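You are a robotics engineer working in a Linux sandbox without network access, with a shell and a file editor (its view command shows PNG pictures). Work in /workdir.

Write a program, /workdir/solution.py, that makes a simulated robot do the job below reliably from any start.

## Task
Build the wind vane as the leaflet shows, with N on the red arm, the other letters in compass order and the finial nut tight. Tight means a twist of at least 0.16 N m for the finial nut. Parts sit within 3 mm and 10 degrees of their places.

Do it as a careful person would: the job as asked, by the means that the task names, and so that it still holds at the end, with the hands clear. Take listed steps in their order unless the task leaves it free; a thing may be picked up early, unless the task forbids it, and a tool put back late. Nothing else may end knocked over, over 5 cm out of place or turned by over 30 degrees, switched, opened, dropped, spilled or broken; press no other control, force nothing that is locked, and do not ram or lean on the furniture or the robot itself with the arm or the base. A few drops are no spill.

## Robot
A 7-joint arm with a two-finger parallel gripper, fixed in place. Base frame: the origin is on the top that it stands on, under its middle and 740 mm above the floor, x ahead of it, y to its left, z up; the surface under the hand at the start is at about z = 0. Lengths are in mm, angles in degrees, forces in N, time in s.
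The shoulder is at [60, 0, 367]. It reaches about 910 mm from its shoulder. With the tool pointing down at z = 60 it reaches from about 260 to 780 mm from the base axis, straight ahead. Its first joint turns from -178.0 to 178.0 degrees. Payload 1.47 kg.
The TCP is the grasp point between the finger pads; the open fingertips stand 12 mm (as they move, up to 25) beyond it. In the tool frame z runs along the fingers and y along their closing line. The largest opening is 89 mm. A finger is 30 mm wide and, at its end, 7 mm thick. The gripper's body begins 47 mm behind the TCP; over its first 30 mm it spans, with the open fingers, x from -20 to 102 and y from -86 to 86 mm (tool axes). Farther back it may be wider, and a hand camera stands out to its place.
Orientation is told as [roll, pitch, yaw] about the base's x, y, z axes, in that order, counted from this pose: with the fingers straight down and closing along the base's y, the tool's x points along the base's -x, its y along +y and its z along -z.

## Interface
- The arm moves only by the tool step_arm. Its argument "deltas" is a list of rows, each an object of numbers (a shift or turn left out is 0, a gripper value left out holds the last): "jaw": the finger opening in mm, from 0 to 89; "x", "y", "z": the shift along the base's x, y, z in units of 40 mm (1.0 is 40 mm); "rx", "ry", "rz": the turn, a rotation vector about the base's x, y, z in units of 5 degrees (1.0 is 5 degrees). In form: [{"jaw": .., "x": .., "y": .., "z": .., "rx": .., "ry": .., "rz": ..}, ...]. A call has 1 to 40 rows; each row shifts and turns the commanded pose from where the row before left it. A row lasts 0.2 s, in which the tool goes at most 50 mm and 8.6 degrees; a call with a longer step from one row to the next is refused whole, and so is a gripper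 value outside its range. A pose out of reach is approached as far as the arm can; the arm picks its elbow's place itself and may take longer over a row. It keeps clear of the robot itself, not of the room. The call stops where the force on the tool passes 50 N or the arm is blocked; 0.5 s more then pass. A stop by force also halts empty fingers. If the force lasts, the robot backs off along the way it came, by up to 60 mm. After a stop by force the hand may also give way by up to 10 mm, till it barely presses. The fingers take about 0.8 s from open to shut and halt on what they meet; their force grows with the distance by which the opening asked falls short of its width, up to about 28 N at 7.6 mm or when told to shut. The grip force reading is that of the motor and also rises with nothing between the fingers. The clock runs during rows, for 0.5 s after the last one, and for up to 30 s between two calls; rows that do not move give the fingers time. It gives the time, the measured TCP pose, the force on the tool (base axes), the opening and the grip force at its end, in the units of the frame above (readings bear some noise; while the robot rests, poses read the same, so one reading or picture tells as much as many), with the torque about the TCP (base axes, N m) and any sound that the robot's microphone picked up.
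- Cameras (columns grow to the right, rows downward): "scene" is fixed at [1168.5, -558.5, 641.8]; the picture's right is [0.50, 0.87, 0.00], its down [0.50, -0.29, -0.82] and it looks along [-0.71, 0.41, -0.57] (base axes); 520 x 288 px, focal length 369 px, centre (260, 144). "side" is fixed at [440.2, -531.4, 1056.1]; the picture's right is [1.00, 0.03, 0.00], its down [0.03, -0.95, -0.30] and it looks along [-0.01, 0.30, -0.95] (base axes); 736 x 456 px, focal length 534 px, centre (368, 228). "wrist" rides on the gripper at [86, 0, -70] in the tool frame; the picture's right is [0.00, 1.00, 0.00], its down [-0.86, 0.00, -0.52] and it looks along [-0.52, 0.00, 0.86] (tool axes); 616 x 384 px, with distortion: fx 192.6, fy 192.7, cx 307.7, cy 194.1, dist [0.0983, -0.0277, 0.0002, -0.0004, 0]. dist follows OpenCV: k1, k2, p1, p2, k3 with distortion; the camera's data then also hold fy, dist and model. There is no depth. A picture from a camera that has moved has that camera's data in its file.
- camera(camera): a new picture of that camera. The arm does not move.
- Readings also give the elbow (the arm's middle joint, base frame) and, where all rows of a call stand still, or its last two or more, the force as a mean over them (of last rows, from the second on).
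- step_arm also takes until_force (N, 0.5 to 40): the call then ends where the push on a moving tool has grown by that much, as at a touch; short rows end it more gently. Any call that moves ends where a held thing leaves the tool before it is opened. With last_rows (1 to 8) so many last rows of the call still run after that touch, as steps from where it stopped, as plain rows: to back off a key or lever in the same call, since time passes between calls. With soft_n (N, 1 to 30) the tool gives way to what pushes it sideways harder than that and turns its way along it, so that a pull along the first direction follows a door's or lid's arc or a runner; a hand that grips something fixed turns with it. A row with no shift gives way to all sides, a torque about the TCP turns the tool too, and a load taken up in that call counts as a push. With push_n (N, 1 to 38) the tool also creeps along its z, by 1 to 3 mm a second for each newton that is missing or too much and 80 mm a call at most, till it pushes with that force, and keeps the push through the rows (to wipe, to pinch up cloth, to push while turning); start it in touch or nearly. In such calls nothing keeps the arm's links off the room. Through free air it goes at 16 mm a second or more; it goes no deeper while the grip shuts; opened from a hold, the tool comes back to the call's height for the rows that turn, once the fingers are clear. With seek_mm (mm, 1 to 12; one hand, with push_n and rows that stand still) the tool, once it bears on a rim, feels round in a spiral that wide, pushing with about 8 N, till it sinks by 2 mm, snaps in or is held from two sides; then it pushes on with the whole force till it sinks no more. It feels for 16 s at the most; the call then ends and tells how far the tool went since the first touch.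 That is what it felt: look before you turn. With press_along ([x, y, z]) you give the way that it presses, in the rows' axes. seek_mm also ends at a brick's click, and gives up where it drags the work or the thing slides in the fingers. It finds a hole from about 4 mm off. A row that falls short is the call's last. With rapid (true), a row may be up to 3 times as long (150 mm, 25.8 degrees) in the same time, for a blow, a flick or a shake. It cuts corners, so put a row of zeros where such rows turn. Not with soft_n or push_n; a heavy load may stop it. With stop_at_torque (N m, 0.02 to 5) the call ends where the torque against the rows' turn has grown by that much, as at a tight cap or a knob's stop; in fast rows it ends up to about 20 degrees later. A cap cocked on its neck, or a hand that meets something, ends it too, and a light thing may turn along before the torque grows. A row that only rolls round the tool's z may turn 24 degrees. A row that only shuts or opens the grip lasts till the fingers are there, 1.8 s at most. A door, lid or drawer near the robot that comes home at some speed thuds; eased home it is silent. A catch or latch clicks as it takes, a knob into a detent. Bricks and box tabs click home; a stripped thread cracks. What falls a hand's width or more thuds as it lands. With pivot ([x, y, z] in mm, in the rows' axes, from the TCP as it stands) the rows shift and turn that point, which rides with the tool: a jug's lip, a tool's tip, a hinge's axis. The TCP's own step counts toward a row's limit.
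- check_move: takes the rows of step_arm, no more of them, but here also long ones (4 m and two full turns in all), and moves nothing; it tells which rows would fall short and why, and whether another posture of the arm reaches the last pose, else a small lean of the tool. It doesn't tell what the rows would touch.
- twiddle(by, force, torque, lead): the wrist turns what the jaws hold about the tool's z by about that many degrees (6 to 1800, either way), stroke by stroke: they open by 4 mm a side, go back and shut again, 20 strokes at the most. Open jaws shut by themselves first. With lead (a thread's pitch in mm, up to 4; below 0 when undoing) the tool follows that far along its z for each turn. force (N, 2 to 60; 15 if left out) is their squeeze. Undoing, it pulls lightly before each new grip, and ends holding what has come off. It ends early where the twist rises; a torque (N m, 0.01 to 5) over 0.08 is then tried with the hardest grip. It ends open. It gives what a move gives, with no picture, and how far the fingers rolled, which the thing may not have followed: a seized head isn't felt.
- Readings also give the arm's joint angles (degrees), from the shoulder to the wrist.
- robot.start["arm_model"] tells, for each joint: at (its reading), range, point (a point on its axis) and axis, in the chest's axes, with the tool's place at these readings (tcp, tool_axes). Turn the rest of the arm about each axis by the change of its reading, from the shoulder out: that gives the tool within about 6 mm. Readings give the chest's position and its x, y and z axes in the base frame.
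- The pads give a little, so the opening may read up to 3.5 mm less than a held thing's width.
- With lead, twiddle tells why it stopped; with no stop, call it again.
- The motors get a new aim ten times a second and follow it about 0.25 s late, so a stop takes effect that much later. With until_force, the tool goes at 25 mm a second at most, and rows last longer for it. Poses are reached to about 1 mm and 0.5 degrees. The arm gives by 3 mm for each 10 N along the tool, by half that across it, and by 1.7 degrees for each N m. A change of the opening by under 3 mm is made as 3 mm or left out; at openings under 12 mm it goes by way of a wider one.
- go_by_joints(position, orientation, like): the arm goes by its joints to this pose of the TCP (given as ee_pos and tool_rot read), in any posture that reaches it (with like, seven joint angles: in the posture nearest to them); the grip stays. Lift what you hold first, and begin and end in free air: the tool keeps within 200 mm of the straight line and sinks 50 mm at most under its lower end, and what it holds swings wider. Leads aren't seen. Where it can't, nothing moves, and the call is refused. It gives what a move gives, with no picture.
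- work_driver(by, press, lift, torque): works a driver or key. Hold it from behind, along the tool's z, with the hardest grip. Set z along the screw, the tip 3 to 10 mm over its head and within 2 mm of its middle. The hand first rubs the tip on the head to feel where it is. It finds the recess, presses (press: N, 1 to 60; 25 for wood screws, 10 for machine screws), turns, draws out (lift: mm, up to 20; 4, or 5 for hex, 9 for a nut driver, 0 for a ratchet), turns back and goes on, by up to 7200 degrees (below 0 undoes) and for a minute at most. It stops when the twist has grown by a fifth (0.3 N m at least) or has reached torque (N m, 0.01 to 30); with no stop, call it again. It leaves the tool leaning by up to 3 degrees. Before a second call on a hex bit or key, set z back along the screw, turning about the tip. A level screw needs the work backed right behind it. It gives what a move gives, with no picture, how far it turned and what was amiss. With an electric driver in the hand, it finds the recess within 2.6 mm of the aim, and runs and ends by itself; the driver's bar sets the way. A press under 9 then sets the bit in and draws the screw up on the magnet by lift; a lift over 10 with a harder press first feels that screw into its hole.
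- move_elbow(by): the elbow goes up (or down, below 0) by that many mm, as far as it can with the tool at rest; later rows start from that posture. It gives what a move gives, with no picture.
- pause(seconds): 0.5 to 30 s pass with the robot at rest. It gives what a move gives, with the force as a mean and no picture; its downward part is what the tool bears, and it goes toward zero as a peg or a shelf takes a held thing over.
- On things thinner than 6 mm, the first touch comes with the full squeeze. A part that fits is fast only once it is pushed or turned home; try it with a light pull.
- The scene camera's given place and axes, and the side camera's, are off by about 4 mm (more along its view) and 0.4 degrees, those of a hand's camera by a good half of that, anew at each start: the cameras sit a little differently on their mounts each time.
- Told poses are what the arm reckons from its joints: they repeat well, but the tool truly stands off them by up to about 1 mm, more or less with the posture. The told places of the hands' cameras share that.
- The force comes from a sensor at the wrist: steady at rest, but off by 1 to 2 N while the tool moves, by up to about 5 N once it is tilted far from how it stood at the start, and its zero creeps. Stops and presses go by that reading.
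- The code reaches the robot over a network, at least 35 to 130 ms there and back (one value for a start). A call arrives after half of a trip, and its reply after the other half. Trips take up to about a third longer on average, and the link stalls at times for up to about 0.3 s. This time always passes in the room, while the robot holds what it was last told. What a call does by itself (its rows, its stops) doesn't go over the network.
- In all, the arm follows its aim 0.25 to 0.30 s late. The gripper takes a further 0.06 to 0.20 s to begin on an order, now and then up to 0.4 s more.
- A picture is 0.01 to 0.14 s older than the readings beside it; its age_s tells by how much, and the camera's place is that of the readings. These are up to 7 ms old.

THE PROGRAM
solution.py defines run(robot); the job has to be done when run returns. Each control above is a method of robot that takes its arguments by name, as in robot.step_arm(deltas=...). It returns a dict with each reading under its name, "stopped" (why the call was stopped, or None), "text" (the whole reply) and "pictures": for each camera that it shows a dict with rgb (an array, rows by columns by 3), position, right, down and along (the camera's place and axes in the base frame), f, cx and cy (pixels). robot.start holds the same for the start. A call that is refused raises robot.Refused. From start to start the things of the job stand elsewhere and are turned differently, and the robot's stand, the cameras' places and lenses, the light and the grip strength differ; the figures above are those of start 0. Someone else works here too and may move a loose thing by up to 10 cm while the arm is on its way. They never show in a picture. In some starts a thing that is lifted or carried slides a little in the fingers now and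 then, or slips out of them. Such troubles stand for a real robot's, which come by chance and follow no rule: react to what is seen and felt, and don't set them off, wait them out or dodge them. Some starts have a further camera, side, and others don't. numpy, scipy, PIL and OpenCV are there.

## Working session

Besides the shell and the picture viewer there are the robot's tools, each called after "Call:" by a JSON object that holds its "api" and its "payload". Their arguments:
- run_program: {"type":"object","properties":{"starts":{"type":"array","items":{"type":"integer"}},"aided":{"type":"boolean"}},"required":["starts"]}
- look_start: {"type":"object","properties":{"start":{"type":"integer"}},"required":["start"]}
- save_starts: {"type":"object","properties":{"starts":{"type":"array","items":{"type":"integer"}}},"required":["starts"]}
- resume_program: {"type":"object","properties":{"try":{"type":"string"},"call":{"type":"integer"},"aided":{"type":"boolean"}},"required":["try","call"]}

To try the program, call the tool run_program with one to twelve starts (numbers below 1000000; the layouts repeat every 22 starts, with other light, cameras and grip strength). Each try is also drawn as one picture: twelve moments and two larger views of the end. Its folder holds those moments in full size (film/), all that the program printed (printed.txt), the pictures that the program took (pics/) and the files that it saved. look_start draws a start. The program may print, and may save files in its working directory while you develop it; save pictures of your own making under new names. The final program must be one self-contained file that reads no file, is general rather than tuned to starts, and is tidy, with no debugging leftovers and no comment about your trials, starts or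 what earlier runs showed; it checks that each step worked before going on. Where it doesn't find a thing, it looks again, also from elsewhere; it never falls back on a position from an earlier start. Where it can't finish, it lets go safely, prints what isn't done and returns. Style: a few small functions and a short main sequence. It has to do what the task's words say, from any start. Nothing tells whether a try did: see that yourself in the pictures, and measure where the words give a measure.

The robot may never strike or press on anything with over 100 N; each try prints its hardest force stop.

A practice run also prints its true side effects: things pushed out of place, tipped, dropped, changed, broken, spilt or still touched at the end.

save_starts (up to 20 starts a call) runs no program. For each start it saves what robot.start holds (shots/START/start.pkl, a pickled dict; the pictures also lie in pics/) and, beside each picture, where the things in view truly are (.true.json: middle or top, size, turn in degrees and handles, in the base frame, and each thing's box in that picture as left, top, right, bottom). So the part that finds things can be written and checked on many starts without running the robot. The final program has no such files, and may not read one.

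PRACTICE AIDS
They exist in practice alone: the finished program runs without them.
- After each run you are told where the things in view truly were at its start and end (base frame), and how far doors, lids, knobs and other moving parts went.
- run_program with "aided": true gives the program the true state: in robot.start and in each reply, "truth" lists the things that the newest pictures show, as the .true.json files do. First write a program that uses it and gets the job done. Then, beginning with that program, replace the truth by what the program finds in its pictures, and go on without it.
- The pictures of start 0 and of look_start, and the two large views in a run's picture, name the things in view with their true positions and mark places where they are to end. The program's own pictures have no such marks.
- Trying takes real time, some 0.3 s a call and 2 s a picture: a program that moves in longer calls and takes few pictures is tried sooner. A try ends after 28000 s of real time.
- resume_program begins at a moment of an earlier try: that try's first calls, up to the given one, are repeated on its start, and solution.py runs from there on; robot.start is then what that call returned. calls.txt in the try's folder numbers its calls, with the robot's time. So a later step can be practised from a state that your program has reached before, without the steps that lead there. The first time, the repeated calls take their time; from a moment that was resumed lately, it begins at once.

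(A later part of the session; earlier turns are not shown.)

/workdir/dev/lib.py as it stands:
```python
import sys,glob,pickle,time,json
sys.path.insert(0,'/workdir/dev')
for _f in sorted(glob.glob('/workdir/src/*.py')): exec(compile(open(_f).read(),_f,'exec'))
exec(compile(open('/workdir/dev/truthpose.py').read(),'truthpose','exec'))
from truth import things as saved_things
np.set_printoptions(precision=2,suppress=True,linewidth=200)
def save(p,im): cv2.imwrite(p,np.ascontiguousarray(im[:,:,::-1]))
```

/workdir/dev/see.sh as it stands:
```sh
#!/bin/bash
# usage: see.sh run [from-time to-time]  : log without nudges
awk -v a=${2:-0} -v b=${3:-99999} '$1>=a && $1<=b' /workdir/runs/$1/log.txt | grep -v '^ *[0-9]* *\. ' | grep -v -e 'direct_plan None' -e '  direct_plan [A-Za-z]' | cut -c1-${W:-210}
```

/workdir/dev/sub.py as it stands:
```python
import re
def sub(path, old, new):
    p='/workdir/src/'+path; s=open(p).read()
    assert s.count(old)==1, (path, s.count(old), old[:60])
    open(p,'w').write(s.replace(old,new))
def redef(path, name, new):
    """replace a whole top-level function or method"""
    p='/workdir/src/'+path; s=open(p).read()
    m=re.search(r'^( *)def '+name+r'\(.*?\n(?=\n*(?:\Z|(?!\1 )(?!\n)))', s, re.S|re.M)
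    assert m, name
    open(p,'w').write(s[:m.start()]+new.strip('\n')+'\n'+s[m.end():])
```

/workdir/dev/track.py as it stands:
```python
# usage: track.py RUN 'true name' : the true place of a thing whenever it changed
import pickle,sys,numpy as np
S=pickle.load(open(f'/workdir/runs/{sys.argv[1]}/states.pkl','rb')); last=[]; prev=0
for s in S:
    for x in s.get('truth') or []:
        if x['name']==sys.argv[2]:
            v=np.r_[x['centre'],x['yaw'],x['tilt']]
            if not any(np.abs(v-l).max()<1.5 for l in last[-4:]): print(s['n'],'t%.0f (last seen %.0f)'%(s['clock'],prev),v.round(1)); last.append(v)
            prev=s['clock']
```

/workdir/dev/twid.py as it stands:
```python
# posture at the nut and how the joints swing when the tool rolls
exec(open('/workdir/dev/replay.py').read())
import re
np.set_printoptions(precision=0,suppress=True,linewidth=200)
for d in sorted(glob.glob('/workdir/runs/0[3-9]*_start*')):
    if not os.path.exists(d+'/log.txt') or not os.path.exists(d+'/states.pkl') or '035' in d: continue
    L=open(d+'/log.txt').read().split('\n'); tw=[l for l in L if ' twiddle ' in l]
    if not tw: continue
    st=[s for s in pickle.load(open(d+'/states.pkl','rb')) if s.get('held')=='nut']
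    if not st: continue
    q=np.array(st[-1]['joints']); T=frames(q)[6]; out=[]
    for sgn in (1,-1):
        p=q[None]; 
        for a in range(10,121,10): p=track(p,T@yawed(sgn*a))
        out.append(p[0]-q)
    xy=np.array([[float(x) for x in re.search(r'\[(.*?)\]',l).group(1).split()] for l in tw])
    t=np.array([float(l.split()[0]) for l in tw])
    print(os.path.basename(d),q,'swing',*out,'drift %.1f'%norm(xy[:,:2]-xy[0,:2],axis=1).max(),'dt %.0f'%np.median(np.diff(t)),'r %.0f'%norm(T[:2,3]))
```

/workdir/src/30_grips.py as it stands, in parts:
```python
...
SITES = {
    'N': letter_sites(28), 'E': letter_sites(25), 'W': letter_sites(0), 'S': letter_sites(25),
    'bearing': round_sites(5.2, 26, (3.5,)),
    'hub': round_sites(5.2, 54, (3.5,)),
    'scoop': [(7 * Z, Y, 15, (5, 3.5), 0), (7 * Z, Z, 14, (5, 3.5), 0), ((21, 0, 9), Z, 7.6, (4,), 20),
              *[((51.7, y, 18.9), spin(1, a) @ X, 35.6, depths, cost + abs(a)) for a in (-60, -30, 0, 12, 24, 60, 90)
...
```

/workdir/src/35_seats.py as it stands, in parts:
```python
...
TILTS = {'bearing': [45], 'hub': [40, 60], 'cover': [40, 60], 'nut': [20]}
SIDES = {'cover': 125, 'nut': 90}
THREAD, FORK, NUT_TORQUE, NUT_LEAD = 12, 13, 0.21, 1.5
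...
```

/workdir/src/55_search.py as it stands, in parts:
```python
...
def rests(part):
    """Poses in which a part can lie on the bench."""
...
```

Call:
{"api": "run_program", "payload": {"starts": [74,85,86,87,66,67,68,69], "aided": true}}

```text
start 74: the program ran to its end; ended at 1713 s after 901 calls; force stops 0; side effects: none; picture: runs/036_start74/film.png
truly, at the start (base frame, mm): north letter middle [279.0, 96.0, 27.0], turned 9.0 degrees; east letter middle [242.0, 272.0, 27.0], turned -63.0 degrees; south letter middle [168.0, -52.0, 27.0], turned 31.0 degrees; west letter middle [291.0, 20.0, 27.0], turned -153.0 degrees; ball bearing middle [347.0, -88.0, 5.0], turned -25.0 degrees; cup hub middle [191.0, 23.0, 11.0], turned 17.0 degrees; wind scoop middle [665.0, 193.0, 9.0], turned 164.0 degrees; wind scoop middle [729.0, 410.0, 9.0], turned -44.0 degrees; wind scoop middle [550.0, 614.0, 9.0], turned 19.0 degrees; hub cover middle [464.0, 452.0, 15.0], turned -38.0 degrees; fish vane middle [547.0, 40.0, 32.0], turned 45.0 degrees; finial nut middle [563.0, 440.0, 14.0], turned -123.0 degrees; compass cross middle [435.0, 202.0, 73.0], turned 45.0 degrees; cup board middle [639.0, 325.0, 10.0], turned 43.0 degrees; vane rest middle [547.0, 40.0, 12.0], turned 45.0 degrees; leaflet middle [190.0, 444.0, 133.0], turned 40.0 degrees
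truly, at the end (base frame, mm): north letter middle [359.0, 276.0, 41.0], turned 45.0 degrees; east letter middle [507.0, 276.0, 41.0], turned 45.0 degrees; south letter middle [508.0, 128.0, 41.0], turned 45.0 degrees; west letter middle [359.0, 128.0, 41.0], turned -135.0 degrees; ball bearing middle [433.0, 202.0, 55.0], turned 123.0 degrees; cup hub middle [433.0, 202.0, 71.0], turned -78.0 degrees; wind scoop middle [387.0, 190.0, 85.0], turned -168.0 degrees; wind scoop middle [446.0, 248.0, 85.0], turned 72.0 degrees; wind scoop middle [467.0, 167.0, 85.0], turned -48.0 degrees; hub cover middle [433.0, 202.0, 97.0], turned -125.0 degrees; fish vane middle [425.0, 194.0, 132.0], turned 45.0 degrees; finial nut middle [433.0, 202.0, 148.0], turned 114.0 degrees; compass cross middle [433.0, 202.0, 73.0], turned 45.0 degrees; vane rest middle [546.0, 40.0, 12.0], turned 45.0 degrees; cup board middle [639.0, 325.0, 10.0], turned 43.0 degrees
The wind vane is built.

start 85: the program ran to its end; ended at 1743 s after 983 calls; force stops 0; side effects: none; picture: runs/036_start85/film.png
truly, at the start (base frame, mm): north letter middle [731.0, -85.0, 27.0], turned -154.0 degrees; east letter middle [688.0, -298.0, 27.0], turned 122.0 degrees; south letter middle [807.0, 59.0, 27.0], turned 60.0 degrees; west letter middle [735.0, -203.0, 27.0], turned -71.0 degrees; ball bearing middle [730.0, 58.0, 5.0], turned -43.0 degrees; cup hub middle [759.0, -12.0, 11.0], turned 16.0 degrees; wind scoop middle [483.0, -302.0, 9.0], turned -169.0 degrees; wind scoop middle [189.0, -178.0, 9.0], turned 104.0 degrees; wind scoop middle [343.0, -124.0, 21.0], turned 22.0 degrees; hub cover middle [377.0, -312.0, 15.0], turned -101.0 degrees; fish vane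 middle [456.0, 56.0, 32.0], turned 170.0 degrees; finial nut middle [211.0, -304.0, 14.0], turned 162.0 degrees; vane rest middle [516.0, 51.0, 12.0], turned 174.0 degrees; compass cross middle [550.0, -135.0, 73.0], turned -180.0 degrees; cup board middle [277.0, -115.0, 10.0], turned -174.0 degrees
truly, at the end (base frame, mm): north letter middle [550.0, -240.0, 41.0], turned -180.0 degrees; east letter middle [445.0, -136.0, 41.0], turned 180.0 degrees; south letter middle [550.0, -30.0, 41.0], turned -179.0 degrees; west letter middle [654.0, -136.0, 41.0], turned 0.0 degrees; ball bearing middle [550.0, -135.0, 55.0], turned -71.0 degrees; cup hub middle [550.0, -136.0, 71.0], turned -177.0 degrees; wind scoop middle [545.0, -88.0, 85.0], turned 93.0 degrees; wind scoop middle [511.0, -164.0, 86.0], turned -147.0 degrees; wind scoop middle [594.0, -155.0, 85.0], turned -27.0 degrees; hub cover middle [550.0, -136.0, 97.0], turned -72.0 degrees; fish vane middle [561.0, -136.0, 132.0], turned 180.0 degrees; finial nut middle [550.0, -135.0, 148.0], turned -132.0 degrees; compass cross middle [550.0, -135.0, 73.0], turned 180.0 degrees; leaflet middle [667.0, -455.0, 133.0], turned -180.0 degrees; vane rest middle [516.0, 51.0, 12.0], turned 174.0 degrees; cup board middle [277.0, -115.0, 10.0], turned -174.0 degrees
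The wind vane is built.

start 86: the program ran to its end; ended at 1620 s after 849 calls; force stops 0; side effects: none; picture: runs/036_start86/film.png
truly, at the start (base frame, mm): north letter middle [634.0, -97.0, 27.0], turned -166.0 degrees; east letter middle [624.0, 44.0, 27.0], turned -6.0 degrees; south letter middle [774.0, -52.0, 27.0], turned -157.0 degrees; west letter middle [863.0, -119.0, 27.0], turned -25.0 degrees; ball bearing middle [652.0, 2.0, 5.0], turned 167.0 degrees; cup hub middle [673.0, -189.0, 11.0], turned 6.0 degrees; wind scoop middle [261.0, 41.0, 9.0], turned -173.0 degrees; wind scoop middle [278.0, -284.0, 9.0], turned -3.0 degrees; wind scoop middle [253.0, 16.0, 9.0], turned -2.0 degrees; hub cover middle [37.0, -313.0, 15.0], turned 74.0 degrees; fish vane middle [472.0, 35.0, 32.0], turned 179.0 degrees; finial nut middle [174.0, -235.0, 14.0], turned 74.0 degrees; leaflet middle [531.0, -456.0, 133.0], turned 177.0 degrees; compass cross middle [450.0, -135.0, 73.0], turned -180.0 degrees; cup board middle [227.0, -102.0, 10.0], turned -178.0 degrees
truly, at the end (base frame, mm): north letter middle [449.0, -240.0, 41.0], turned 180.0 degrees; east letter middle [344.0, -135.0, 41.0], turned -180.0 degrees; south letter middle [449.0, -31.0, 41.0], turned -180.0 degrees; west letter middle [554.0, -136.0, 41.0], turned 180.0 degrees; ball bearing middle [449.0, -135.0, 55.0], turned -120.0 degrees; cup hub middle [450.0, -135.0, 71.0], turned 173.0 degrees; wind scoop middle [490.0, -162.0, 85.0], turned -37.0 degrees; wind scoop middle [406.0, -156.0, 86.0], turned -157.0 degrees; wind scoop middle [453.0, -87.0, 85.0], turned 83.0 degrees; hub cover middle [449.0, -135.0, 97.0], turned 163.0 degrees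; fish vane middle [461.0, -135.0, 132.0], turned 180.0 degrees; finial nut middle [449.0, -135.0, 148.0], turned -115.0 degrees; compass cross middle [449.0, -135.0, 73.0], turned 180.0 degrees; leaflet middle [531.0, -456.0, 133.0], turned 177.0 degrees; vane rest middle [425.0, 43.0, 12.0], turned 174.0 degrees; cup board middle [227.0, -102.0, 10.0], turned -178.0 degrees
The wind vane is built.

start 87: the program ran to its end; ended at 1866 s after 1001 calls; force stops 0; side effects: none; picture: runs/036_start87/film.png
truly, at the start (base frame, mm): north letter middle [279.0, -52.0, 27.0], turned 81.0 degrees; east letter middle [322.0, 245.0, 27.0], turned 27.0 degrees; south letter middle [416.0, -61.0, 27.0], turned -97.0 degrees; west letter middle [263.0, 16.0, 27.0], turned -83.0 degrees; ball bearing middle [378.0, 36.0, 5.0], turned -28.0 degrees; cup hub middle [352.0, -39.0, 11.0], turned 137.0 degrees; wind scoop middle [680.0, 254.0, 21.0], turned -174.0 degrees; wind scoop middle [762.0, 299.0, 9.0], turned 62.0 degrees; wind scoop middle [659.0, 480.0, 9.0], turned -46.0 degrees; hub cover middle [490.0, 421.0, 15.0], turned 6.0 degrees; fish vane middle [586.0, 36.0, 32.0], turned -136.0 degrees; finial nut middle [810.0, 243.0, 14.0], turned -9.0 degrees; vane rest middle [572.0, 3.0, 12.0], turned 50.0 degrees
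truly, at the end (base frame, mm): north letter middle [396.0, 240.0, 41.0], turned 45.0 degrees; east letter middle [544.0, 240.0, 41.0], turned 46.0 degrees; south letter middle [544.0, 92.0, 41.0], turned 45.0 degrees; west letter middle [396.0, 92.0, 41.0], turned -134.0 degrees; ball bearing middle [470.0, 166.0, 55.0], turned -167.0 degrees; cup hub middle [470.0, 167.0, 71.0], turned -76.0 degrees; wind scoop middle [482.0, 213.0, 85.0], turned 74.0 degrees; wind scoop middle [505.0, 133.0, 85.0], turned -46.0 degrees; wind scoop middle [424.0, 153.0, 85.0], turned -166.0 degrees; hub cover middle [470.0, 166.0, 97.0], turned 21.0 degrees; fish vane middle [462.0, 159.0, 132.0], turned 44.0 degrees; finial nut middle [470.0, 166.0, 148.0], turned -73.0 degrees; compass cross middle [470.0, 166.0, 73.0], turned 45.0 degrees; vane rest middle [565.0, 8.0, 12.0], turned 49.0 degrees; cup board middle [652.0, 308.0, 10.0], turned 46.0 degrees; leaflet middle [205.0, 434.0, 133.0], turned 42.0 degrees
bearing: it is not where it was
bearing: it is not where it was
vane: the hand met something
The wind vane is built.

start 66: the program ran to its end; ended at 1806 s after 999 calls; force stops 0; side effects: none; picture: runs/036_start66/film.png
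truly, at the start (base frame, mm): north letter middle [247.0, -95.0, 27.0], turned -136.0 degrees; east letter middle [208.0, -215.0, 27.0], turned 151.0 degrees; south letter middle [294.0, -231.0, 27.0], turned 45.0 degrees; west letter middle [290.0, 53.0, 27.0], turned 64.0 degrees; ball bearing middle [88.0, -291.0, 5.0], turned -33.0 degrees; cup hub middle [249.0, -26.0, 11.0], turned -86.0 degrees; wind scoop middle [561.0, -293.0, 9.0], turned 103.0 degrees; wind scoop middle [703.0, -302.0, 25.0], turned 78.0 degrees; wind scoop middle [765.0, 49.0, 9.0], turned -12.0 degrees; hub cover middle [643.0, 15.0, 15.0], turned -147.0 degrees; fish vane middle [380.0, -289.0, 32.0], turned 172.0 degrees; finial nut middle [779.0, -233.0, 14.0], turned 165.0 degrees; compass cross middle [450.0, -115.0, 73.0], turned 0.0 degrees; vane rest middle [441.0, -286.0, 12.0], turned -7.0 degrees; cup board middle [655.0, -205.0, 10.0], turned -4.0 degrees; leaflet middle [355.0, 225.0, 133.0], turned 9.0 degrees
truly, at the end (base frame, mm): north letter middle [447.0, -10.0, 41.0], turned -1.0 degrees; east letter middle [552.0, -114.0, 41.0], turned 0.0 degrees; south letter middle [448.0, -220.0, 41.0], turned 0.0 degrees; west letter middle [342.0, -116.0, 41.0], turned -180.0 degrees; ball bearing middle [447.0, -115.0, 55.0], turned -92.0 degrees; cup hub middle [447.0, -115.0, 71.0], turned -1.0 degrees; wind scoop middle [488.0, -90.0, 85.0], turned 29.0 degrees; wind scoop middle [448.0, -163.0, 85.0], turned -91.0 degrees; wind scoop middle [405.0, -91.0, 85.0], turned 149.0 degrees; hub cover middle [447.0, -115.0, 97.0], turned -111.0 degrees; fish vane middle [436.0, -116.0, 132.0], turned 2.0 degrees; finial nut middle [447.0, -115.0, 148.0], turned -39.0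 degrees; compass cross middle [447.0, -115.0, 73.0], turned 0.0 degrees; vane rest middle [441.0, -286.0, 12.0], turned -7.0 degrees; cup board middle [655.0, -205.0, 10.0], turned -4.0 degrees
N: it does not sit on its seat
The wind vane is built.

start 67: the program ran to its end; ended at 2009 s after 984 calls; force stops 0; side effects: none; picture: runs/036_start67/film.png
truly, at the start (base frame, mm): north letter middle [690.0, -62.0, 27.0], turned -101.0 degrees; east letter middle [568.0, -313.0, 27.0], turned -72.0 degrees; south letter middle [627.0, -71.0, 27.0], turned 129.0 degrees; west letter middle [681.0, 4.0, 27.0], turned -71.0 degrees; ball bearing middle [683.0, -153.0, 5.0], turned -101.0 degrees; cup hub middle [814.0, -30.0, 11.0], turned -111.0 degrees; wind scoop middle [91.0, -219.0, 9.0], turned -30.0 degrees; wind scoop middle [282.0, -76.0, 9.0], turned 78.0 degrees; wind scoop middle [152.0, -312.0, 9.0], turned 19.0 degrees; hub cover middle [305.0, -311.0, 15.0], turned -92.0 degrees; fish vane middle [294.0, 24.0, 25.0], turned -177.0 degrees; finial nut middle [159.0, -244.0, 14.0], turned -176.0 degrees; vane rest middle [460.0, 33.0, 12.0], turned -177.0 degrees; compass cross middle [450.0, -135.0, 73.0], turned -180.0 degrees; cup board middle [205.0, -115.0, 10.0], turned -180.0 degrees
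truly, at the end (base frame, mm): north letter middle [449.0, -239.0, 41.0], turned -180.0 degrees; east letter middle [345.0, -134.0, 41.0], turned -180.0 degrees; south letter middle [449.0, -30.0, 41.0], turned -180.0 degrees; west letter middle [554.0, -134.0, 41.0], turned -180.0 degrees; ball bearing middle [450.0, -135.0, 55.0], turned -29.0 degrees; cup hub middle [569.0, -265.0, 11.0], turned 122.0 degrees; wind scoop middle [91.0, -219.0, 9.0], turned -30.0 degrees; wind scoop middle [282.0, -76.0, 9.0], turned 78.0 degrees; wind scoop middle [152.0, -312.0, 9.0], turned 19.0 degrees; hub cover middle [305.0, -311.0, 15.0], turned -92.0 degrees; fish vane middle [294.0, 24.0, 25.0], turned -177.0 degrees; finial nut middle [159.0, -244.0, 14.0], turned -176.0 degrees; compass cross middle [449.0, -135.0, 73.0], turned -180.0 degrees; leaflet middle [478.0, -471.0, 133.0], turned -175.0 degrees; vane rest middle [460.0, 33.0, 12.0], turned -177.0 degrees; cup board middle [205.0, -115.0, 10.0], turned -180.0 degrees
bearing: the jaws missed it
bearing: it is not where it was
hub: the held thing left the tool; the commanded pose is now the measured one
hub: the held thing left the tool; the commanded pose is now the measured one
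Not done: hub, scoop 1, scoop 2, scoop 3, cover, vane, nut

start 68: the program ran to its end; ended at 1733 s after 951 calls; force stops 0; side effects: none; picture: runs/036_start68/film.png
truly, at the start (base frame, mm): north letter middle [664.0, -315.0, 27.0], turned -137.0 degrees; east letter middle [464.0, -387.0, 27.0], turned -56.0 degrees; south letter middle [767.0, -461.0, 27.0], turned 47.0 degrees; west letter middle [759.0, -182.0, 27.0], turned -152.0 degrees; ball bearing middle [691.0, -446.0, 5.0], turned 106.0 degrees; cup hub middle [745.0, -332.0, 11.0], turned 14.0 degrees; wind scoop middle [293.0, 57.0, 16.0], turned -131.0 degrees; wind scoop middle [376.0, -69.0, 9.0], turned 55.0 degrees; wind scoop middle [332.0, -290.0, 9.0], turned 170.0 degrees; hub cover middle [194.0, -117.0, 15.0], turned -65.0 degrees; fish vane middle [521.0, 35.0, 20.0], turned 152.0 degrees; finial nut middle [379.0, 143.0, 14.0], turned -63.0 degrees; leaflet middle [313.0, -477.0, 133.0], turned 130.0 degrees; compass cross middle [506.0, -201.0, 73.0], turned 135.0 degrees
truly, at the end (base frame, mm): north letter middle [430.0, -273.0, 41.0], turned 135.0 degrees; east letter middle [429.0, -125.0, 41.0], turned 135.0 degrees; south letter middle [578.0, -126.0, 41.0], turned 135.0 degrees; west letter middle [578.0, -273.0, 41.0], turned 134.0 degrees; ball bearing middle [504.0, -199.0, 55.0], turned -75.0 degrees; cup hub middle [503.0, -199.0, 71.0], turned 132.0 degrees; wind scoop middle [516.0, -246.0, 85.0], turned -78.0 degrees; wind scoop middle [538.0, -165.0, 85.0], turned 42.0 degrees; wind scoop middle [457.0, -187.0, 85.0], turned 162.0 degrees; hub cover middle [503.0, -199.0, 97.0], turned 43.0 degrees; fish vane middle [511.0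, -207.0, 132.0], turned 134.0 degrees; finial nut middle [504.0, -199.0, 148.0], turned -20.0 degrees; compass cross middle [504.0, -199.0, 73.0], turned 135.0 degrees; leaflet middle [313.0, -477.0, 133.0], turned 130.0 degrees; vane rest middle [627.0, -82.0, 12.0], turned 135.0 degrees; cup board middle [313.0, -17.0, 10.0], turned 127.0 degrees
scoop 3: it is not where it was
The wind vane is built.

start 69: the program ran to its end; ended at 1795 s after 1026 calls; force stops 0; side effects: none; picture: runs/036_start69/film.png
truly, at the start (base frame, mm): north letter middle [683.0, -309.0, 27.0], turned 146.0 degrees; east letter middle [762.0, -65.0, 27.0], turned -122.0 degrees; south letter middle [776.0, -224.0, 27.0], turned 46.0 degrees; west letter middle [702.0, -96.0, 27.0], turned 84.0 degrees; ball bearing middle [778.0, 10.0, 5.0], turned 37.0 degrees; cup hub middle [804.0, -153.0, 11.0], turned -160.0 degrees; wind scoop middle [315.0, -128.0, 21.0], turned -47.0 degrees; wind scoop middle [289.0, 24.0, 9.0], turned 94.0 degrees; wind scoop middle [577.0, -282.0, 9.0], turned 23.0 degrees; hub cover middle [230.0, -341.0, 15.0], turned 62.0 degrees; fish vane middle [516.0, 71.0, 20.0], turned -174.0 degrees; finial nut middle [132.0, -198.0, 14.0], turned -179.0 degrees; leaflet middle [568.0, -468.0, 133.0], turned 177.0 degrees; cup board middle [298.0, -187.0, 10.0], turned 171.0 degrees
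truly, at the end (base frame, mm): north letter middle [550.0, -240.0, 41.0], turned -180.0 degrees; east letter middle [445.0, -135.0, 41.0], turned 180.0 degrees; south letter middle [550.0, -30.0, 41.0], turned -180.0 degrees; west letter middle [655.0, -135.0, 41.0], turned -180.0 degrees; ball bearing middle [550.0, -135.0, 55.0], turned -108.0 degrees; cup hub middle [550.0, -135.0, 71.0], turned -60.0 degrees; wind scoop middle [548.0, -87.0, 85.0], turned 90.0 degrees; wind scoop middle [592.0, -157.0, 85.0], turned -30.0 degrees; wind scoop middle [509.0, -161.0, 85.0], turned -150.0 degrees; hub cover middle [550.0, -135.0, 97.0], turned -62.0 degrees; fish vane middle [561.0, -135.0, 132.0], turned 180.0 degrees; finial nut middle [550.0, -135.0, 148.0], turned -114.0 degrees; compass cross middle [550.0, -135.0, 73.0], turned 180.0 degrees; vane rest middle [540.0, 27.0, 12.0], turned 179.0 degrees; leaflet middle [568.0, -468.0, 133.0], turned 177.0 degrees; cup board middle [297.0, -187.0, 10.0], turned 171.0 degrees
scoop 3: the held thing left the tool; the commanded pose is now the measured one
The wind vane is built.
```

```bash
cd /workdir; grep -n "advance\|!!\|_plan\|STOP\|lose" runs/036_start67/log.txt | sed -n '10,75p' | cut -c1-190
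```

```text
132:  342  advance S
136:  355   direct_plan S
137:  355   -> direct_plan Plan(Hold(w5 c0 skew0) lean 0 at [450.4 -30.2  14.7] up [-0. -0.  1.]) 1s
165:  410  advance bearing
169:  428   direct_plan bearing
170:  428   -> direct_plan Plan(Hold(w26 c13 skew0) lean 0 at [ 450.2 -135.6  142.7] up [0. 0. 1.]) 1s
174:  441   !! grip the jaws missed it
175:  441  !! advance the jaws missed it
176:  441  advance bearing
179:  456    lose bearing
180:  456   !! inspect it is not where it was
181:  456  !! advance it is not where it was
182:  456  advance bearing
195:  507   direct_plan bearing
196:  507   -> direct_plan Plan(Hold(w26 c13 skew0) lean 0 at [ 450.2 -135.3  143. ] up [-0.  0.  1.]) 0s
309:  701  advance hub
313:  717   direct_plan hub
314:  717   -> direct_plan Plan(Hold(w54 c34 skew0) lean 40 at [ 449.5 -134.8   60. ] up [ 0. -0.  1.]) 1s
320:  738      STOP the held thing left the tool; the commanded pose is now the measured one [ 537.7 -133.3  212. ] [-0.8 -2.4  0.7] 18.7
321:  738     !! travel the held thing left the tool; the commanded pose is now the measured one
322:  738    !! carry the held thing left the tool; the commanded pose is now the measured one
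323:  738   !! slide_on the held thing left the tool; the commanded pose is now the measured one
327:  740    lose hub
330:  757  !! advance the held thing left the tool; the commanded pose is now the measured one
331:  757  advance hub
347:  851   direct_plan hub
348:  851   -> direct_plan None 0s
349:  851   staging_plan hub
350:  851    direct_plan hub
351:  851    -> direct_plan None 0s
352:  851    direct_plan hub
353:  851    -> direct_plan None 0s
354:  851    direct_plan hub
355:  851    -> direct_plan None 1s
356:  851    direct_plan hub
357:  851    -> direct_plan None 0s
358:  851    direct_plan hub
359:  851    -> direct_plan None 1s
360:  851    direct_plan hub
361:  851    -> direct_plan None 0s
362:  851    direct_plan hub
363:  851    -> direct_plan None 0s
364:  851    direct_plan hub
365:  851    -> direct_plan None 0s
366:  851    direct_plan hub
367:  851    -> direct_plan None 0s
368:  851    direct_plan hub
369:  851    -> direct_plan None 1s
370:  851    direct_plan hub
371:  851    -> direct_plan None 0s
372:  851    direct_plan hub
373:  851    -> direct_plan None 0s
374:  851    direct_plan hub
375:  851    -> direct_plan None 0s
376:  851    direct_plan hub
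377:  851    -> direct_plan None 1s
378:  851   -> staging_plan None 8s
379:  851   staging_plan hub
380:  851    staging_plan hub
381:  851    -> staging_plan None 4s
382:  851    staging_plan hub
383:  851    -> staging_plan None 5s
384:  851    staging_plan hub
385:  851    -> staging_plan None 3s
386:  851    staging_plan hub
387:  851    -> staging_plan None 6s
```

```bash
cd /workdir && sed -n '309,347p' runs/036_start67/log.txt | cut -c1-200; sed -n '387,$p' runs/036_start67/log.txt | grep -v "    \(-> \)\?\(direct\|staging\)_plan" | grep "advance\|!!\|_plan\|STOP\|lose\|search" | head -40 | cut -c1-190; python dev/track.py 036_start67 'cup hub' | cut -c1-200 | head -20
```

```text
  701  advance hub
  701   inspect hub
  717    -> look views[64, 65, 66] 1s
  717    -> search hub 0.80 err[-0.1 -0.9 -0.5][0. 0.] hub 0.80 err[-0.1 -0.9 -0.5][0. 0.] hub 0.74 err[ 0.  -0.9 -0.8][0. 0.] 2s
  717   direct_plan hub
  717   -> direct_plan Plan(Hold(w54 c34 skew0) lean 40 at [ 449.5 -134.8   60. ] up [ 0. -0.  1.]) 1s
  717   grip hub Hold(w54 c34 skew0)
  726    fit hub [67] share 0.47 moved [-0.  -0.4 -0.8] [ 0.   0.1 -0.8] err[-0.1 -1.2 -1.4][ 0. -1.]
  732    shut 53.9 F [ 0.1 -0.6  2.5] lean 40
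  735   slide_on hub Plan(Hold(w54 c34 skew0) lean 40 at [ 449.5 -134.8   60. ] up [ 0. -0.  1.])
  735    carry hub Plan(Hold(w54 c34 skew0) lean 40 at [ 449.5 -134.8   60. ] up [ 0. -0.  1.]) 86
  738      STOP the held thing left the tool; the commanded pose is now the measured one [ 537.7 -133.3  212. ] [-0.8 -2.4  0.7] 18.7
  738     !! travel the held thing left the tool; the commanded pose is now the measured one
  738    !! carry the held thing left the tool; the commanded pose is now the measured one
  738   !! slide_on the held thing left the tool; the commanded pose is now the measured one
  738   let_go hub Hold(w54 c34 skew0)
  739    . 0.0 [ 540.  -129.8  212.1] F [-0.3 -0.3  0.7] 0.0
  740    . 0.0 [ 540.  -129.8  212.1] F [-0.2  0.   0.6] 0.0
  740    lose hub
  757   -> look views[68, 69] 1s
  757   fit cross [68, 69] share 0.59 moved [-0.1 -0.2  0.6] [-0.1  0.1 -0. ] err[ 0.4 -0.   0.5][-0. -0. -0.]
  757  !! advance the held thing left the tool; the commanded pose is now the measured one
  757  advance hub
  757   find_on_cross hub
  772    -> look views[70, 71] 1s
  772    fit cross [70, 71] share 0.57 moved [ 0.1  0.  -0.4] [-0.1  0.1 -0. ] err[ 0.5 -0.   0.2][-0.  0. -0.]
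  772   -> find_on_cross False 2s
  772   find_again hub
  790    -> look views[72, 73, 74] 1s
  790    -> search hub 0.59 err[-208.5 -126.    12.6][  0. -32.] hub 0.59 err[-208.5 -126.    12.6][  0. -32.] hub 0.58 err[-208.5 -126.    12.6][ 0. -9.] 4s
  790    discovered
  824    -> look views[75, 76, 77, 78, 79, 80, 81] 3s
  824    -> search hub 0.85 err[-209.1 -125.5   -0.7][179.  23.] hub 0.64 err[-209.2 -125.5   12.8][  0. -56.] hub 0.64 err[-209.2 -125.5   12.8][  0. -57.] 9s
  824    discovered hub err[-209.1 -125.5   -0.7][179.  23.] |
  824   -> find_again True 17s
  824   inspect hub
  851    -> look views[82, 83, 84] 1s
  851    -> search hub 0.81 err[-209.2 -126.    -0.5][180.  28.] hub 0.81 err[-209.2 -126.    -0.5][180.  10.] hub 0.80 err[-209.2 -126.    -0.5][180.  -7.] 2s
  851   direct_plan hub
  851   -> staging_plan None 23s
  851   staging_plan hub None
  851   -> staging_plan Plan(Hold(w54 c0 skew0) lean 0 at [629.8 -45.6  22.3] up [ 0.  0. -1.]) 2s
  923  advance hub
  941    -> search hub 0.81 err[ 0.4 -0.6 -0.4][180. -49.] hub 0.81 err[ 0.3 -0.6 -0.4][180.  -9.] hub 0.81 err[ 0.4 -0.6 -0.4][180.  39.] 2s
  941   direct_plan hub
  941   -> direct_plan None 0s
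  941   staging_plan hub
  941   -> staging_plan None 10s
  941   staging_plan hub
  941   -> staging_plan None 21s
  941   staging_plan hub None
  941   -> staging_plan Plan(Hold(w54 c0 skew0) lean 1 at [629.7 -45.4  22.4] up [ 0.  0. -1.]) 2s
 1004  advance hub
 1019    -> search hub 0.80 err[-0.2 -1.  -0.3][180.  48.] hub 0.79 err[-0.2 -1.  -0.3][179.  52.] hub 0.60 err[-0.  -1.  13.1][ 0. 52.] 2s
 1019   direct_plan hub
 1019   -> direct_plan None 0s
 1019   staging_plan hub
 1019   -> staging_plan None 9s
 1019   staging_plan hub
 1019   -> staging_plan None 23s
 1019   staging_plan hub None
 1019   -> staging_plan Plan(Hold(w54 c0 skew0) lean 0 at [ 669.4 -165.7   22.3] up [ 0. -0. -1.]) 2s
 1089  advance hub
 1102    -> search hub 0.79 err[-0.2 -0.5 -0.6][180.  -8.] hub 0.79 err[-0.2 -0.5 -0.6][180. -25.] hub 0.60 err[-0.2 -0.5 13. ][0. 4.] 2s
 1102   direct_plan hub
 1102   -> direct_plan None 0s
 1102   staging_plan hub
 1102   -> staging_plan None 8s
 1102   staging_plan hub
 1102   -> staging_plan None 22s
 1102   staging_plan hub None
 1102   -> staging_plan Plan(Hold(w54 c0 skew0) lean 0 at [ 669.3 -165.7   22.3] up [ 0.  0. -1.]) 2s
 1166  advance hub
 1181    -> search hub 0.61 err[ 0.2 -0.9 13.1][ 0. 36.] hub 0.60 err[ 0.2 -0.9 13. ][ 0. 37.] hub 0.60 err[ 0.2 -1.  13. ][  0. -40.] 2s
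 1181   direct_plan hub
 1181   -> direct_plan None 0s
 1181   staging_plan hub
 1181   -> staging_plan None 9s
 1181   staging_plan hub
1 t7 (last seen 0) [ 814.  -30.   11. -111.    0.]
86 t906 (last seen 726) [629. -45.  48.  76. 179.]
87 t929 (last seen 906) [627. -44.  11.  75. 180.]
91 t988 (last seen 976) [630. -45.  47. 135. 179.]
92 t1009 (last seen 988) [630. -44.  11. 135. 180.]
96 t1072 (last seen 1054) [ 670. -165.   47.   44.  180.]
97 t1091 (last seen 1072) [ 670. -165.   11.   45.  180.]
101 t1148 (last seen 1138) [ 670. -165.   48.   15.  180.]
102 t1167 (last seen 1148) [ 669. -165.   11.   14.  180.]
106 t1229 (last seen 1216) [ 570. -264.   48.  -46.  179.]
107 t1250 (last seen 1229) [ 569. -265.   11.  -46.  180.]
122 t1433 (last seen 1298) [ 570. -264.   48.    2.  180.]
127 t1512 (last seen 1433) [ 669. -165.   48. -117.  180.]
128 t1534 (last seen 1512) [ 669. -165.   11. -118.  180.]
132 t1593 (last seen 1578) [ 670. -165.   47.   32.  179.]
133 t1612 (last seen 1593) [ 670. -165.   11.   32.  180.]
137 t1670 (last seen 1656) [ 670. -164.   48. -178.  179.]
138 t1690 (last seen 1670) [ 669. -164.   11. -178.  180.]
142 t1749 (last seen 1737) [ 630.  -45.   48. -174.  180.]
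143 t1772 (last seen 1749) [ 630.  -45.   11. -173.  180.]
```

View /workdir/runs/036_start67/film.png

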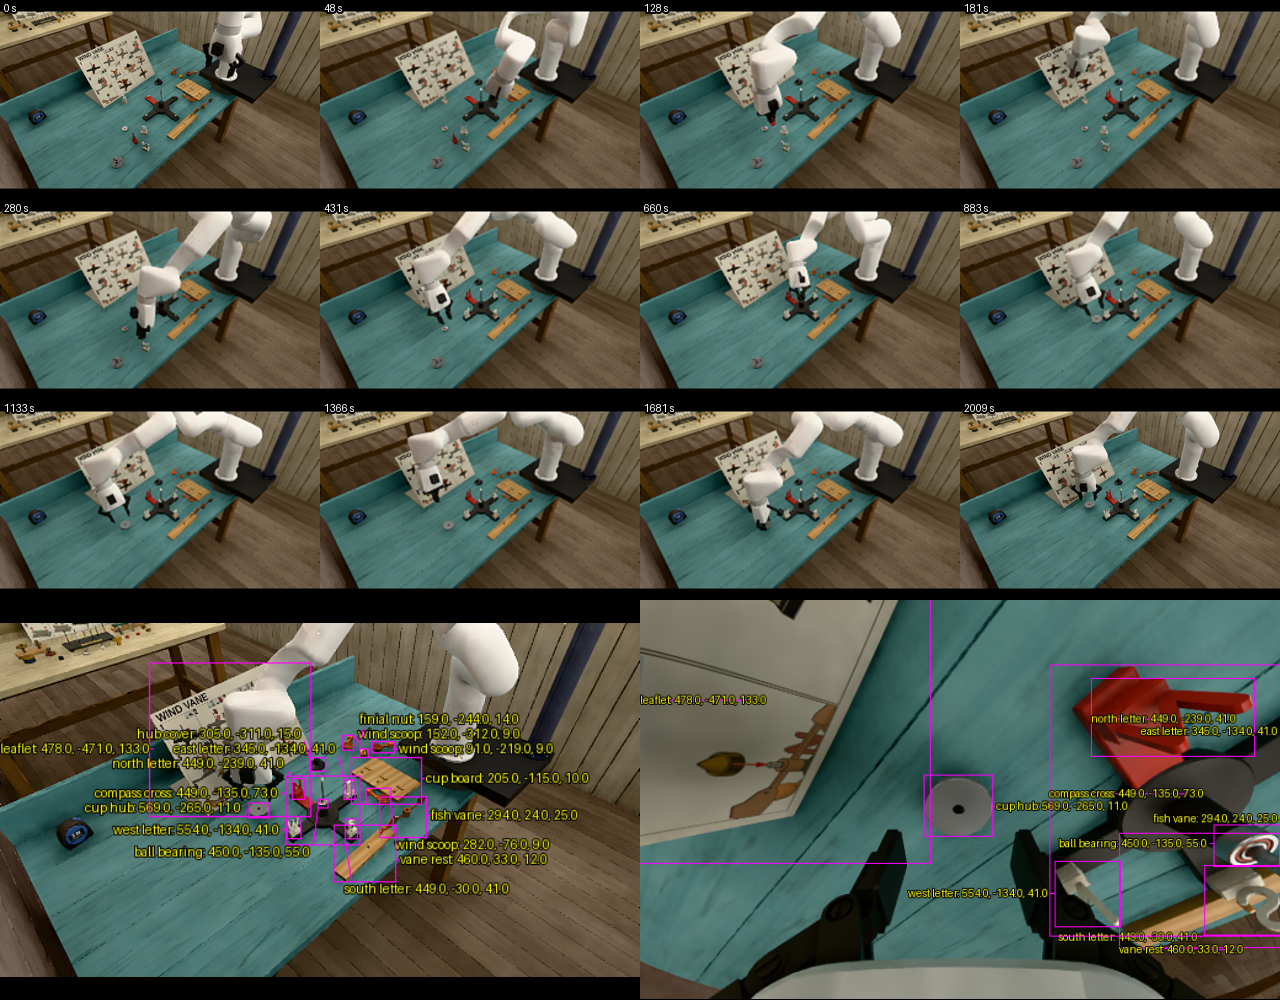

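```bash
cd /workdir; cat dev/drops.py dev/offline.py; cat > /tmp/r.py <<'EOF'
exec(open('/workdir/dev/offline.py').read())
np.set_printoptions(precision=2,suppress=True,linewidth=200)
for p in SITES:
    R=rests(p); up=R[:,2,:3]
    if p in ('bearing','cover','nut','hub'): print(p,sorted(Counter(np.round(np.degrees(np.arccos(up[:,2]))).astype(int).tolist()).items()))
    else:
        u=np.unique(np.round(up,1),axis=0); print(p,len(u),u[:14].tolist())
EOF
python /tmp/r.py
```

```text
exec(open('/workdir/dev/offline.py').read())
def solve(th,name):
    out=[]; t=time.time()
    for k in range(5):
        if p:=direct_plan(th,name): return out+['direct w%.0f %.0f/%.0f'%(p.hold.width,lean(th[name]@p.hold.aim),lean(p.place@p.hold.tool)),'%.0fs'%(time.time()-t)]
        for on in (direct_plan,staging_plan,None):
            if p:=staging_plan(th,name,on): break
        else: return out+['NONE','%.0fs'%(time.time()-t)]
        out.append('%s w%.0f c%.0f %.0f/%.0f up%s'%(on and on.__name__[:3],p.hold.width,p.hold.cost,lean(th[name]@p.hold.aim),lean(p.place@p.hold.tool),p.place[2,:3].round(1)))
        th[name]=p.end
        if not on and k>0: return out+['STUCK','%.0fs'%(time.time()-t)]
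    return out+['LONG']
def classes(part):
    out=[]
    for T in rests(part)[:len(rests(part))//(2 if part=='scoop' else 1)]:
        u=T[2,:3] if part not in('bearing','cover','nut','hub') else T[2,2:3]
        if all(norm(u-v)>.3 for v,_ in out): out.append((u,T))
    return [T for _,T in out]
if __name__=='__main__':
  rng=np.random.default_rng(int(sys.argv[1]))
  for name in sys.argv[2:]:
    name=name.replace('_',' ')
    for T in [T for T in classes(kind(name)) if T[2,2]<.9 and (T[2,2]>-.95 or name=="cover")]*2:
        i=int(rng.choice([0,1,3,5,6,7,8,9,10,13])); th=world(i)
        if 'cross' not in th: th=world(18)
        for n in ORDER[:ORDER.index(name)]: th[n]=seats(th,n)[0]
        del th[name]
        while True:
            U=th['cross']@pose((rng.uniform(-300,300),rng.uniform(-170,170),0),spin(2,rng.uniform(0,360)))@T
            if Space(th,-99).tree.query(apply(U,surface(name)))[0].min()>25 and 300<norm(U[:2,3])<700: break
        th[name]=U
        print(name,i,T[2,:3].round(1),'r%.0f'%norm(U[:2,3]),solve(th,name),flush=True)
exec(open('/workdir/dev/lib.py').read())
ORDER=['N','E','W','S','bearing','hub','scoop 1','scoop 2','scoop 3','cover','vane','nut']
def world(i):
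    t=saved_things(i); th=true_poses(t.values() if isinstance(t,dict) else t)
    th['stand']=pose()
    if 'cross' in th: th['walls']=th['cross'].copy()
    if 'leaflet' in th: th['easel']=th.pop('leaflet')
    return th
N 6 [[-1.0, 0.0, 0.0], [-0.0, -1.0, -0.2], [-0.0, 0.0, -1.0], [0.0, 0.0, 1.0], [0.0, 1.0, -0.2], [1.0, 0.0, 0.0]]
E 7 [[-1.0, 0.0, -0.1], [-1.0, 0.0, 0.0], [-0.0, -1.0, -0.2], [-0.0, 0.0, -1.0], [0.0, 0.0, 1.0], [0.0, 1.0, -0.2], [1.0, 0.0, -0.1]]
W 6 [[-1.0, 0.0, 0.1], [-0.0, -1.0, -0.2], [-0.0, 0.0, -1.0], [0.0, 0.0, 1.0], [0.0, 1.0, -0.2], [1.0, 0.0, 0.1]]
S 7 [[-1.0, 0.0, -0.1], [-0.1, 0.0, -1.0], [-0.0, -1.0, -0.2], [-0.0, 0.0, -1.0], [0.0, 0.0, 1.0], [-0.0, 1.0, -0.2], [1.0, 0.0, -0.1]]
bearing [(0, 30), (90, 64), (180, 30)]
hub [(0, 30), (1, 64), (90, 64), (120, 2), (121, 5), (143, 3), (150, 3), (153, 2), (157, 2), (175, 64), (180, 30)]
scoop 46 [[-0.1, -0.6, 0.8], [-0.1, -0.5, 0.9], [-0.1, -0.4, 0.9], [-0.1, -0.1, 1.0], [0.0, -1.0, -0.3], [0.0, -1.0, -0.2], [0.0, -1.0, 0.0], [0.0, -1.0, 0.1], [0.0, -1.0, 0.2], [-0.0, -1.0, 0.3], [0.0, -0.9, -0.5], [0.0, -0.9, 0.3], [-0.0, -0.9, 0.4], [0.0, -0.7, -0.7]]
cover [(0, 30), (124, 64), (177, 64), (180, 30)]
vane 7 [[-0.1, 0.0, -1.0], [0.0, -0.1, 1.0], [0.0, 0.0, 1.0], [0.0, 0.1, 1.0], [0.1, -1.0, 0.0], [0.1, 1.0, 0.0], [1.0, 0.0, 0.0]]
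nut [(0, 30), (90, 64), (133, 64), (180, 30)]
```

```bash
cd /workdir && python - <<'EOF'
import sys; sys.path.insert(0,'/workdir/dev')
from sub import sub
sub('35_seats.py',"SIDES = {'cover': 125, 'nut': 90}","SIDES = {'hub': 90, 'cover': 125, 'nut': 90}")
EOF
sed -i 's/(T\[2,2\]>-.95 or name=="cover")/(T[2,2]>-.95 or name in ("cover","hub","N"))/; s/norm(u-v)>.3 for/norm(u-v)>(.3 if len(u)>1 else .07) for/' dev/drops.py; export OMP_NUM_THREADS=1; (timeout 560 python dev/drops.py 1 hub > /tmp/l0.txt & timeout 560 python dev/drops.py 2 hub cover > /tmp/l1.txt; wait); cut -c1-220 /tmp/l0.txt /tmp/l1.txt
```

```text
hub 6 [-0.  -0.6 -0.8] r309 ['dir w54 c14 13/70 up[ 0.  -0.9  0.5]', 'direct w54 40/40', '3s']
hub 7 [ 0.7 -0.4 -0.5] r523 ['dir w54 c15 21/60 up[ 0.6 -0.3  0.8]', 'direct w54 40/40', '2s']
hub 9 [ 0.4  0.2 -0.9] r684 ['dir w54 c29 30/60 up[0.7 0.4 0.5]', 'direct w54 40/40', '1s']
hub 7 [ 0.1 -1.   0. ] r635 ['direct w54 30/60', '1s']
hub 0 [-0.1 -0.  -1. ] r305 ['dir w54 c19 25/60 up[-0.9 -0.5  0. ]', 'direct w54 30/60', '4s']
hub 6 [-0.  -0.6 -0.8] r334 ['dir w54 c33 63/40 up[ 0.  -0.6  0.8]', 'direct w54 40/40', '2s']
hub 10 [ 0.7 -0.4 -0.5] r303 ['dir w54 c8 31/30 up[ 0.8 -0.4  0.5]', 'direct w54 40/40', '2s']
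hub 5 [ 0.4  0.2 -0.9] r560 ['dir w54 c23 30/60 up[0.7 0.4 0.5]', 'direct w54 40/40', '2s']
hub 13 [ 0.1 -1.   0. ] r489 ['direct w54 30/60', '1s']
hub 9 [-0.1 -0.  -1. ] r692 ['dir w54 c29 36/50 up[-0.9  0.5  0. ]', 'direct w54 33/60', '2s']
hub 10 [-0.  -0.6 -0.8] r321 ['dir w54 c23 53/30 up[ 0.  -0.9  0.5]', 'direct w54 40/40', '3s']
hub 3 [ 0.7 -0.4 -0.5] r388 ['direct w54 63/60', '1s']
hub 0 [ 0.4  0.2 -0.9] r552 ['dir w54 c23 30/60 up[0.7 0.4 0.5]', 'direct w54 40/40', '4s']
hub 6 [ 0.1 -1.   0. ] r615 ['direct w54 30/60', '1s']
hub 7 [-0.1 -0.  -1. ] r397 ['dir w54 c19 25/60 up[-0.9 -0.5  0. ]', 'direct w54 30/60', '6s']
hub 9 [-0.  -0.6 -0.8] r642 ['dir w54 c25 33/50 up[ 0.  -0.9  0.5]', 'direct w54 40/40', '2s']
hub 9 [ 0.7 -0.4 -0.5] r691 ['dir w54 c15 21/60 up[ 0.6 -0.3  0.8]', 'direct w54 40/40', '2s']
hub 6 [ 0.4  0.2 -0.9] r469 ['dir w54 c23 30/60 up[0.7 0.4 0.5]', 'direct w54 40/40', '4s']
hub 0 [ 0.1 -1.   0. ] r554 ['direct w54 31/60', '1s']
hub 5 [-0.1 -0.  -1. ] r366 ['dir w54 c19 25/60 up[-0.9 -0.5  0. ]', 'direct w54 30/60', '3s']
cover 3 [-0.2  0.8 -0.6] r535 ['dir w54 c45 19/50 up[-0.4  0.7  0.5]', 'direct w19 0/0', '15s']
cover 7 [-0.1 -0.  -1. ] r620 ['sta w54 c35 7/45 up[-0.7 -0.4 -0.6]', 'dir w54 c55 55/30 up[0.  0.6 0.8]', 'direct w19 0/0', '60s']
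cover 8 [-0.2  0.8 -0.6] r349 ['dir w54 c63 37/50 up[-0.3  0.6  0.8]', 'direct w19 0/0', '8s']
cover 8 [-0.1 -0.  -1. ] r346 ['sta w54 c35 7/45 up[-0.7 -0.4 -0.6]', 'dir w54 c57 35/50 up[0.  0.6 0.8]', 'direct w19 0/0', '50s']
```

```bash
cd /workdir && grep -n "SIDES =" src/35_seats.py; cat dev/brief.sh; for r in 87 66; do echo == $r; grep -n "!! advance" runs/036_start$r/log.txt | cut -c1-120; done; grep -h "STOP" runs/036_start*/log.txt | grep -v "torque asked" | cut -c1-110 | head -20; cat dev/inject.py
```

```text
9:SIDES = {'hub': 90, 'cover': 125, 'nut': 90}
#!/bin/bash
# usage: brief.sh run from to : the gist of a log
W=${W:-190} /workdir/dev/see.sh $1 $2 $3 | grep -vE "fit cross|-> look|^ *[0-9]* *(lower|press|release|carry|-> lower|confirm|slide_on|set_down|fit_bearing|screw_on_nut|inspect|grip) " | uniq -f1
== 87
189:  508  !! advance it is not where it was
195:  527  !! advance it is not where it was
607: 1425  !! advance the hand met something
== 66
67:  216  !! advance it does not sit on its seat
 1608     STOP stopped in row 18: the arm was blocked (upper arm on something outside); the commanded pose is 
 1700     STOP stopped in row 18: the arm was blocked (upper arm on something outside); the commanded pose is 
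  738      STOP the held thing left the tool; the commanded pose is now the measured one [ 537.7 -133.3  212. 
 1312      STOP the held thing left the tool; the commanded pose is now the measured one [ 666.6 -162.6   87.8
 1080      STOP the held thing left the tool; the commanded pose is now the measured one [ 370.2 -124.8  141.5
 1424    STOP stopped in row 6: the force on the tool changed by as much as was asked; the commanded pose now cat: dev/inject.py: No such file or directory
```

```bash
cd /workdir && grep -l "upper arm" runs/036_start*/log.txt; f=$(grep -l "upper arm" runs/036_start*/log.txt | head -1); grep -A22 "tighten_nut" $f | cut -c1-230; OMP_NUM_THREADS=1 python dev/twid.py | grep 036; cat dev/see.sh
```

```text
runs/036_start66/log.txt
 1584    tighten_nut Hold(w28 c3 skew0)
 1604     twiddle 360.0 [ 447.9 -115.   169.2] [ 0.  -0.1  0.6]
 1608     STOP stopped in row 18: the arm was blocked (upper arm on something outside); the commanded pose is now the measured one [ 449.8 -111.8  167.2] [ 0.1 -0.1  0.2] 42.2
 1645     twiddle 360.0 [ 447.5 -114.   164.9] [0.  0.  0.7]
 1669     twiddle 360.0 [ 447.4 -115.3  162.6] [-0.3  0.   0.6]
 1696     twiddle 360.0 [ 447.7 -115.   161.5] [-0.2 -0.1  0.9]
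 1700     STOP stopped in row 18: the arm was blocked (upper arm on something outside); the commanded pose is now the measured one [ 448.  -112.5  161.3] [-0.2 -0.3  0.8] 41.5
 1735     twiddle 360.0 [ 447.9 -115.1  159.9] [-0.1 -0.1  0.7]
 1767     STOP the twist at the wrist rose to the torque asked for [ 447.7 -114.1  161. ] [-0.6 -0.1  0.8] 41.5
 1767     twiddle 316.0 [ 447.7 -114.1  161. ] [-0.6 -0.1  0.8]
 1767     release nut Hold(w28 c3 skew0)
 1770     confirm nut
 1784      -> look views[131, 132] 2s
 1784      fit cross [131, 132] share 0.55 moved [0.2 0.2 0.1] [-0.  0.  0.] err[1.  0.3 0.5][ 0. -0.  0.]
 1784      spin hub [-0.   0.  -0.5] err[1.1 0.4 0.7][ 0. -1.] yaw on cross -2
 1784      spin vane [ 0.3 -0.1 -0.1] err[2.5 0.5 0.5][ 0. -1.  0.] yaw on cross 2
 1784      fit nut [131, 132] share 0.59 moved [-0.3 -0.2  0.8] [-0.3  0.8 -0. ] err[0.6 0.1 1.5]1.0
 1806  -> look views[133, 134, 135, 136] 3s
 1806  END cpu 232
036_start66 [-46.  -2.  30. 141.   2.  41. -48.] swing [ -3.  -0.   3.  -0.   0.   0. 120.] [   3.    0.   -3.    0.   -0.   -0. -120.] drift 1.1 dt 32 r 462
036_start68 [  0.  13. -25. 123.   8.  46. -60.] swing [ 15.   2. -15.  -0.   6.   1. 116.] [ -13.   -1.   13.    0.   -4.   -0. -117.] drift 0.6 dt 41 r 541
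036_start69 [ -7.  16.  -9. 117.   4.  47. 147.] swing [ 15.   1. -16.  -0.   6.   1. 116.] [ -14.   -0.   15.    0.   -6.   -0. -116.] drift 0.6 dt 28 r 566
036_start74 [-11.   2.  39. 136.  -2.  42.  -1.] swing [  3.  -0.  -3.   0.   0.  -0. 120.] [  -3.    0.    3.   -0.   -0.    0. -120.] drift 0.7 dt 30 r 478
036_start85 [-16.  16.   1. 118.  -1.  47.  45.] swing [ 14.   0. -15.  -0.   6.   0. 116.] [ -15.    1.   15.   -0.   -6.    0. -116.] drift 0.5 dt 30 r 567
036_start86 [-78.  -2.  59. 139.   3.  42.  24.] swing [ -5.  -0.   5.  -0.   1.   0. 120.] [   4.    0.   -4.    0.   -0.   -0. -120.] drift 0.5 dt 30 r 469
036_start87 [-31.   8.  53. 132. -10.  44.  44.] swing [ 12.  -2. -12.   0.   3.  -0. 118.] [ -17.    7.   18.   -1.  -11.    2. -112.] drift 1.3 dt 30 r 500
#!/bin/bash
# usage: see.sh run [from-time to-time]  : log without nudges
awk -v a=${2:-0} -v b=${3:-99999} '$1>=a && $1<=b' /workdir/runs/$1/log.txt | grep -v '^ *[0-9]* *\. ' | grep -v -e 'direct_plan None' -e '  direct_plan [A-Za-z]' | cut -c1-${W:-210}
```

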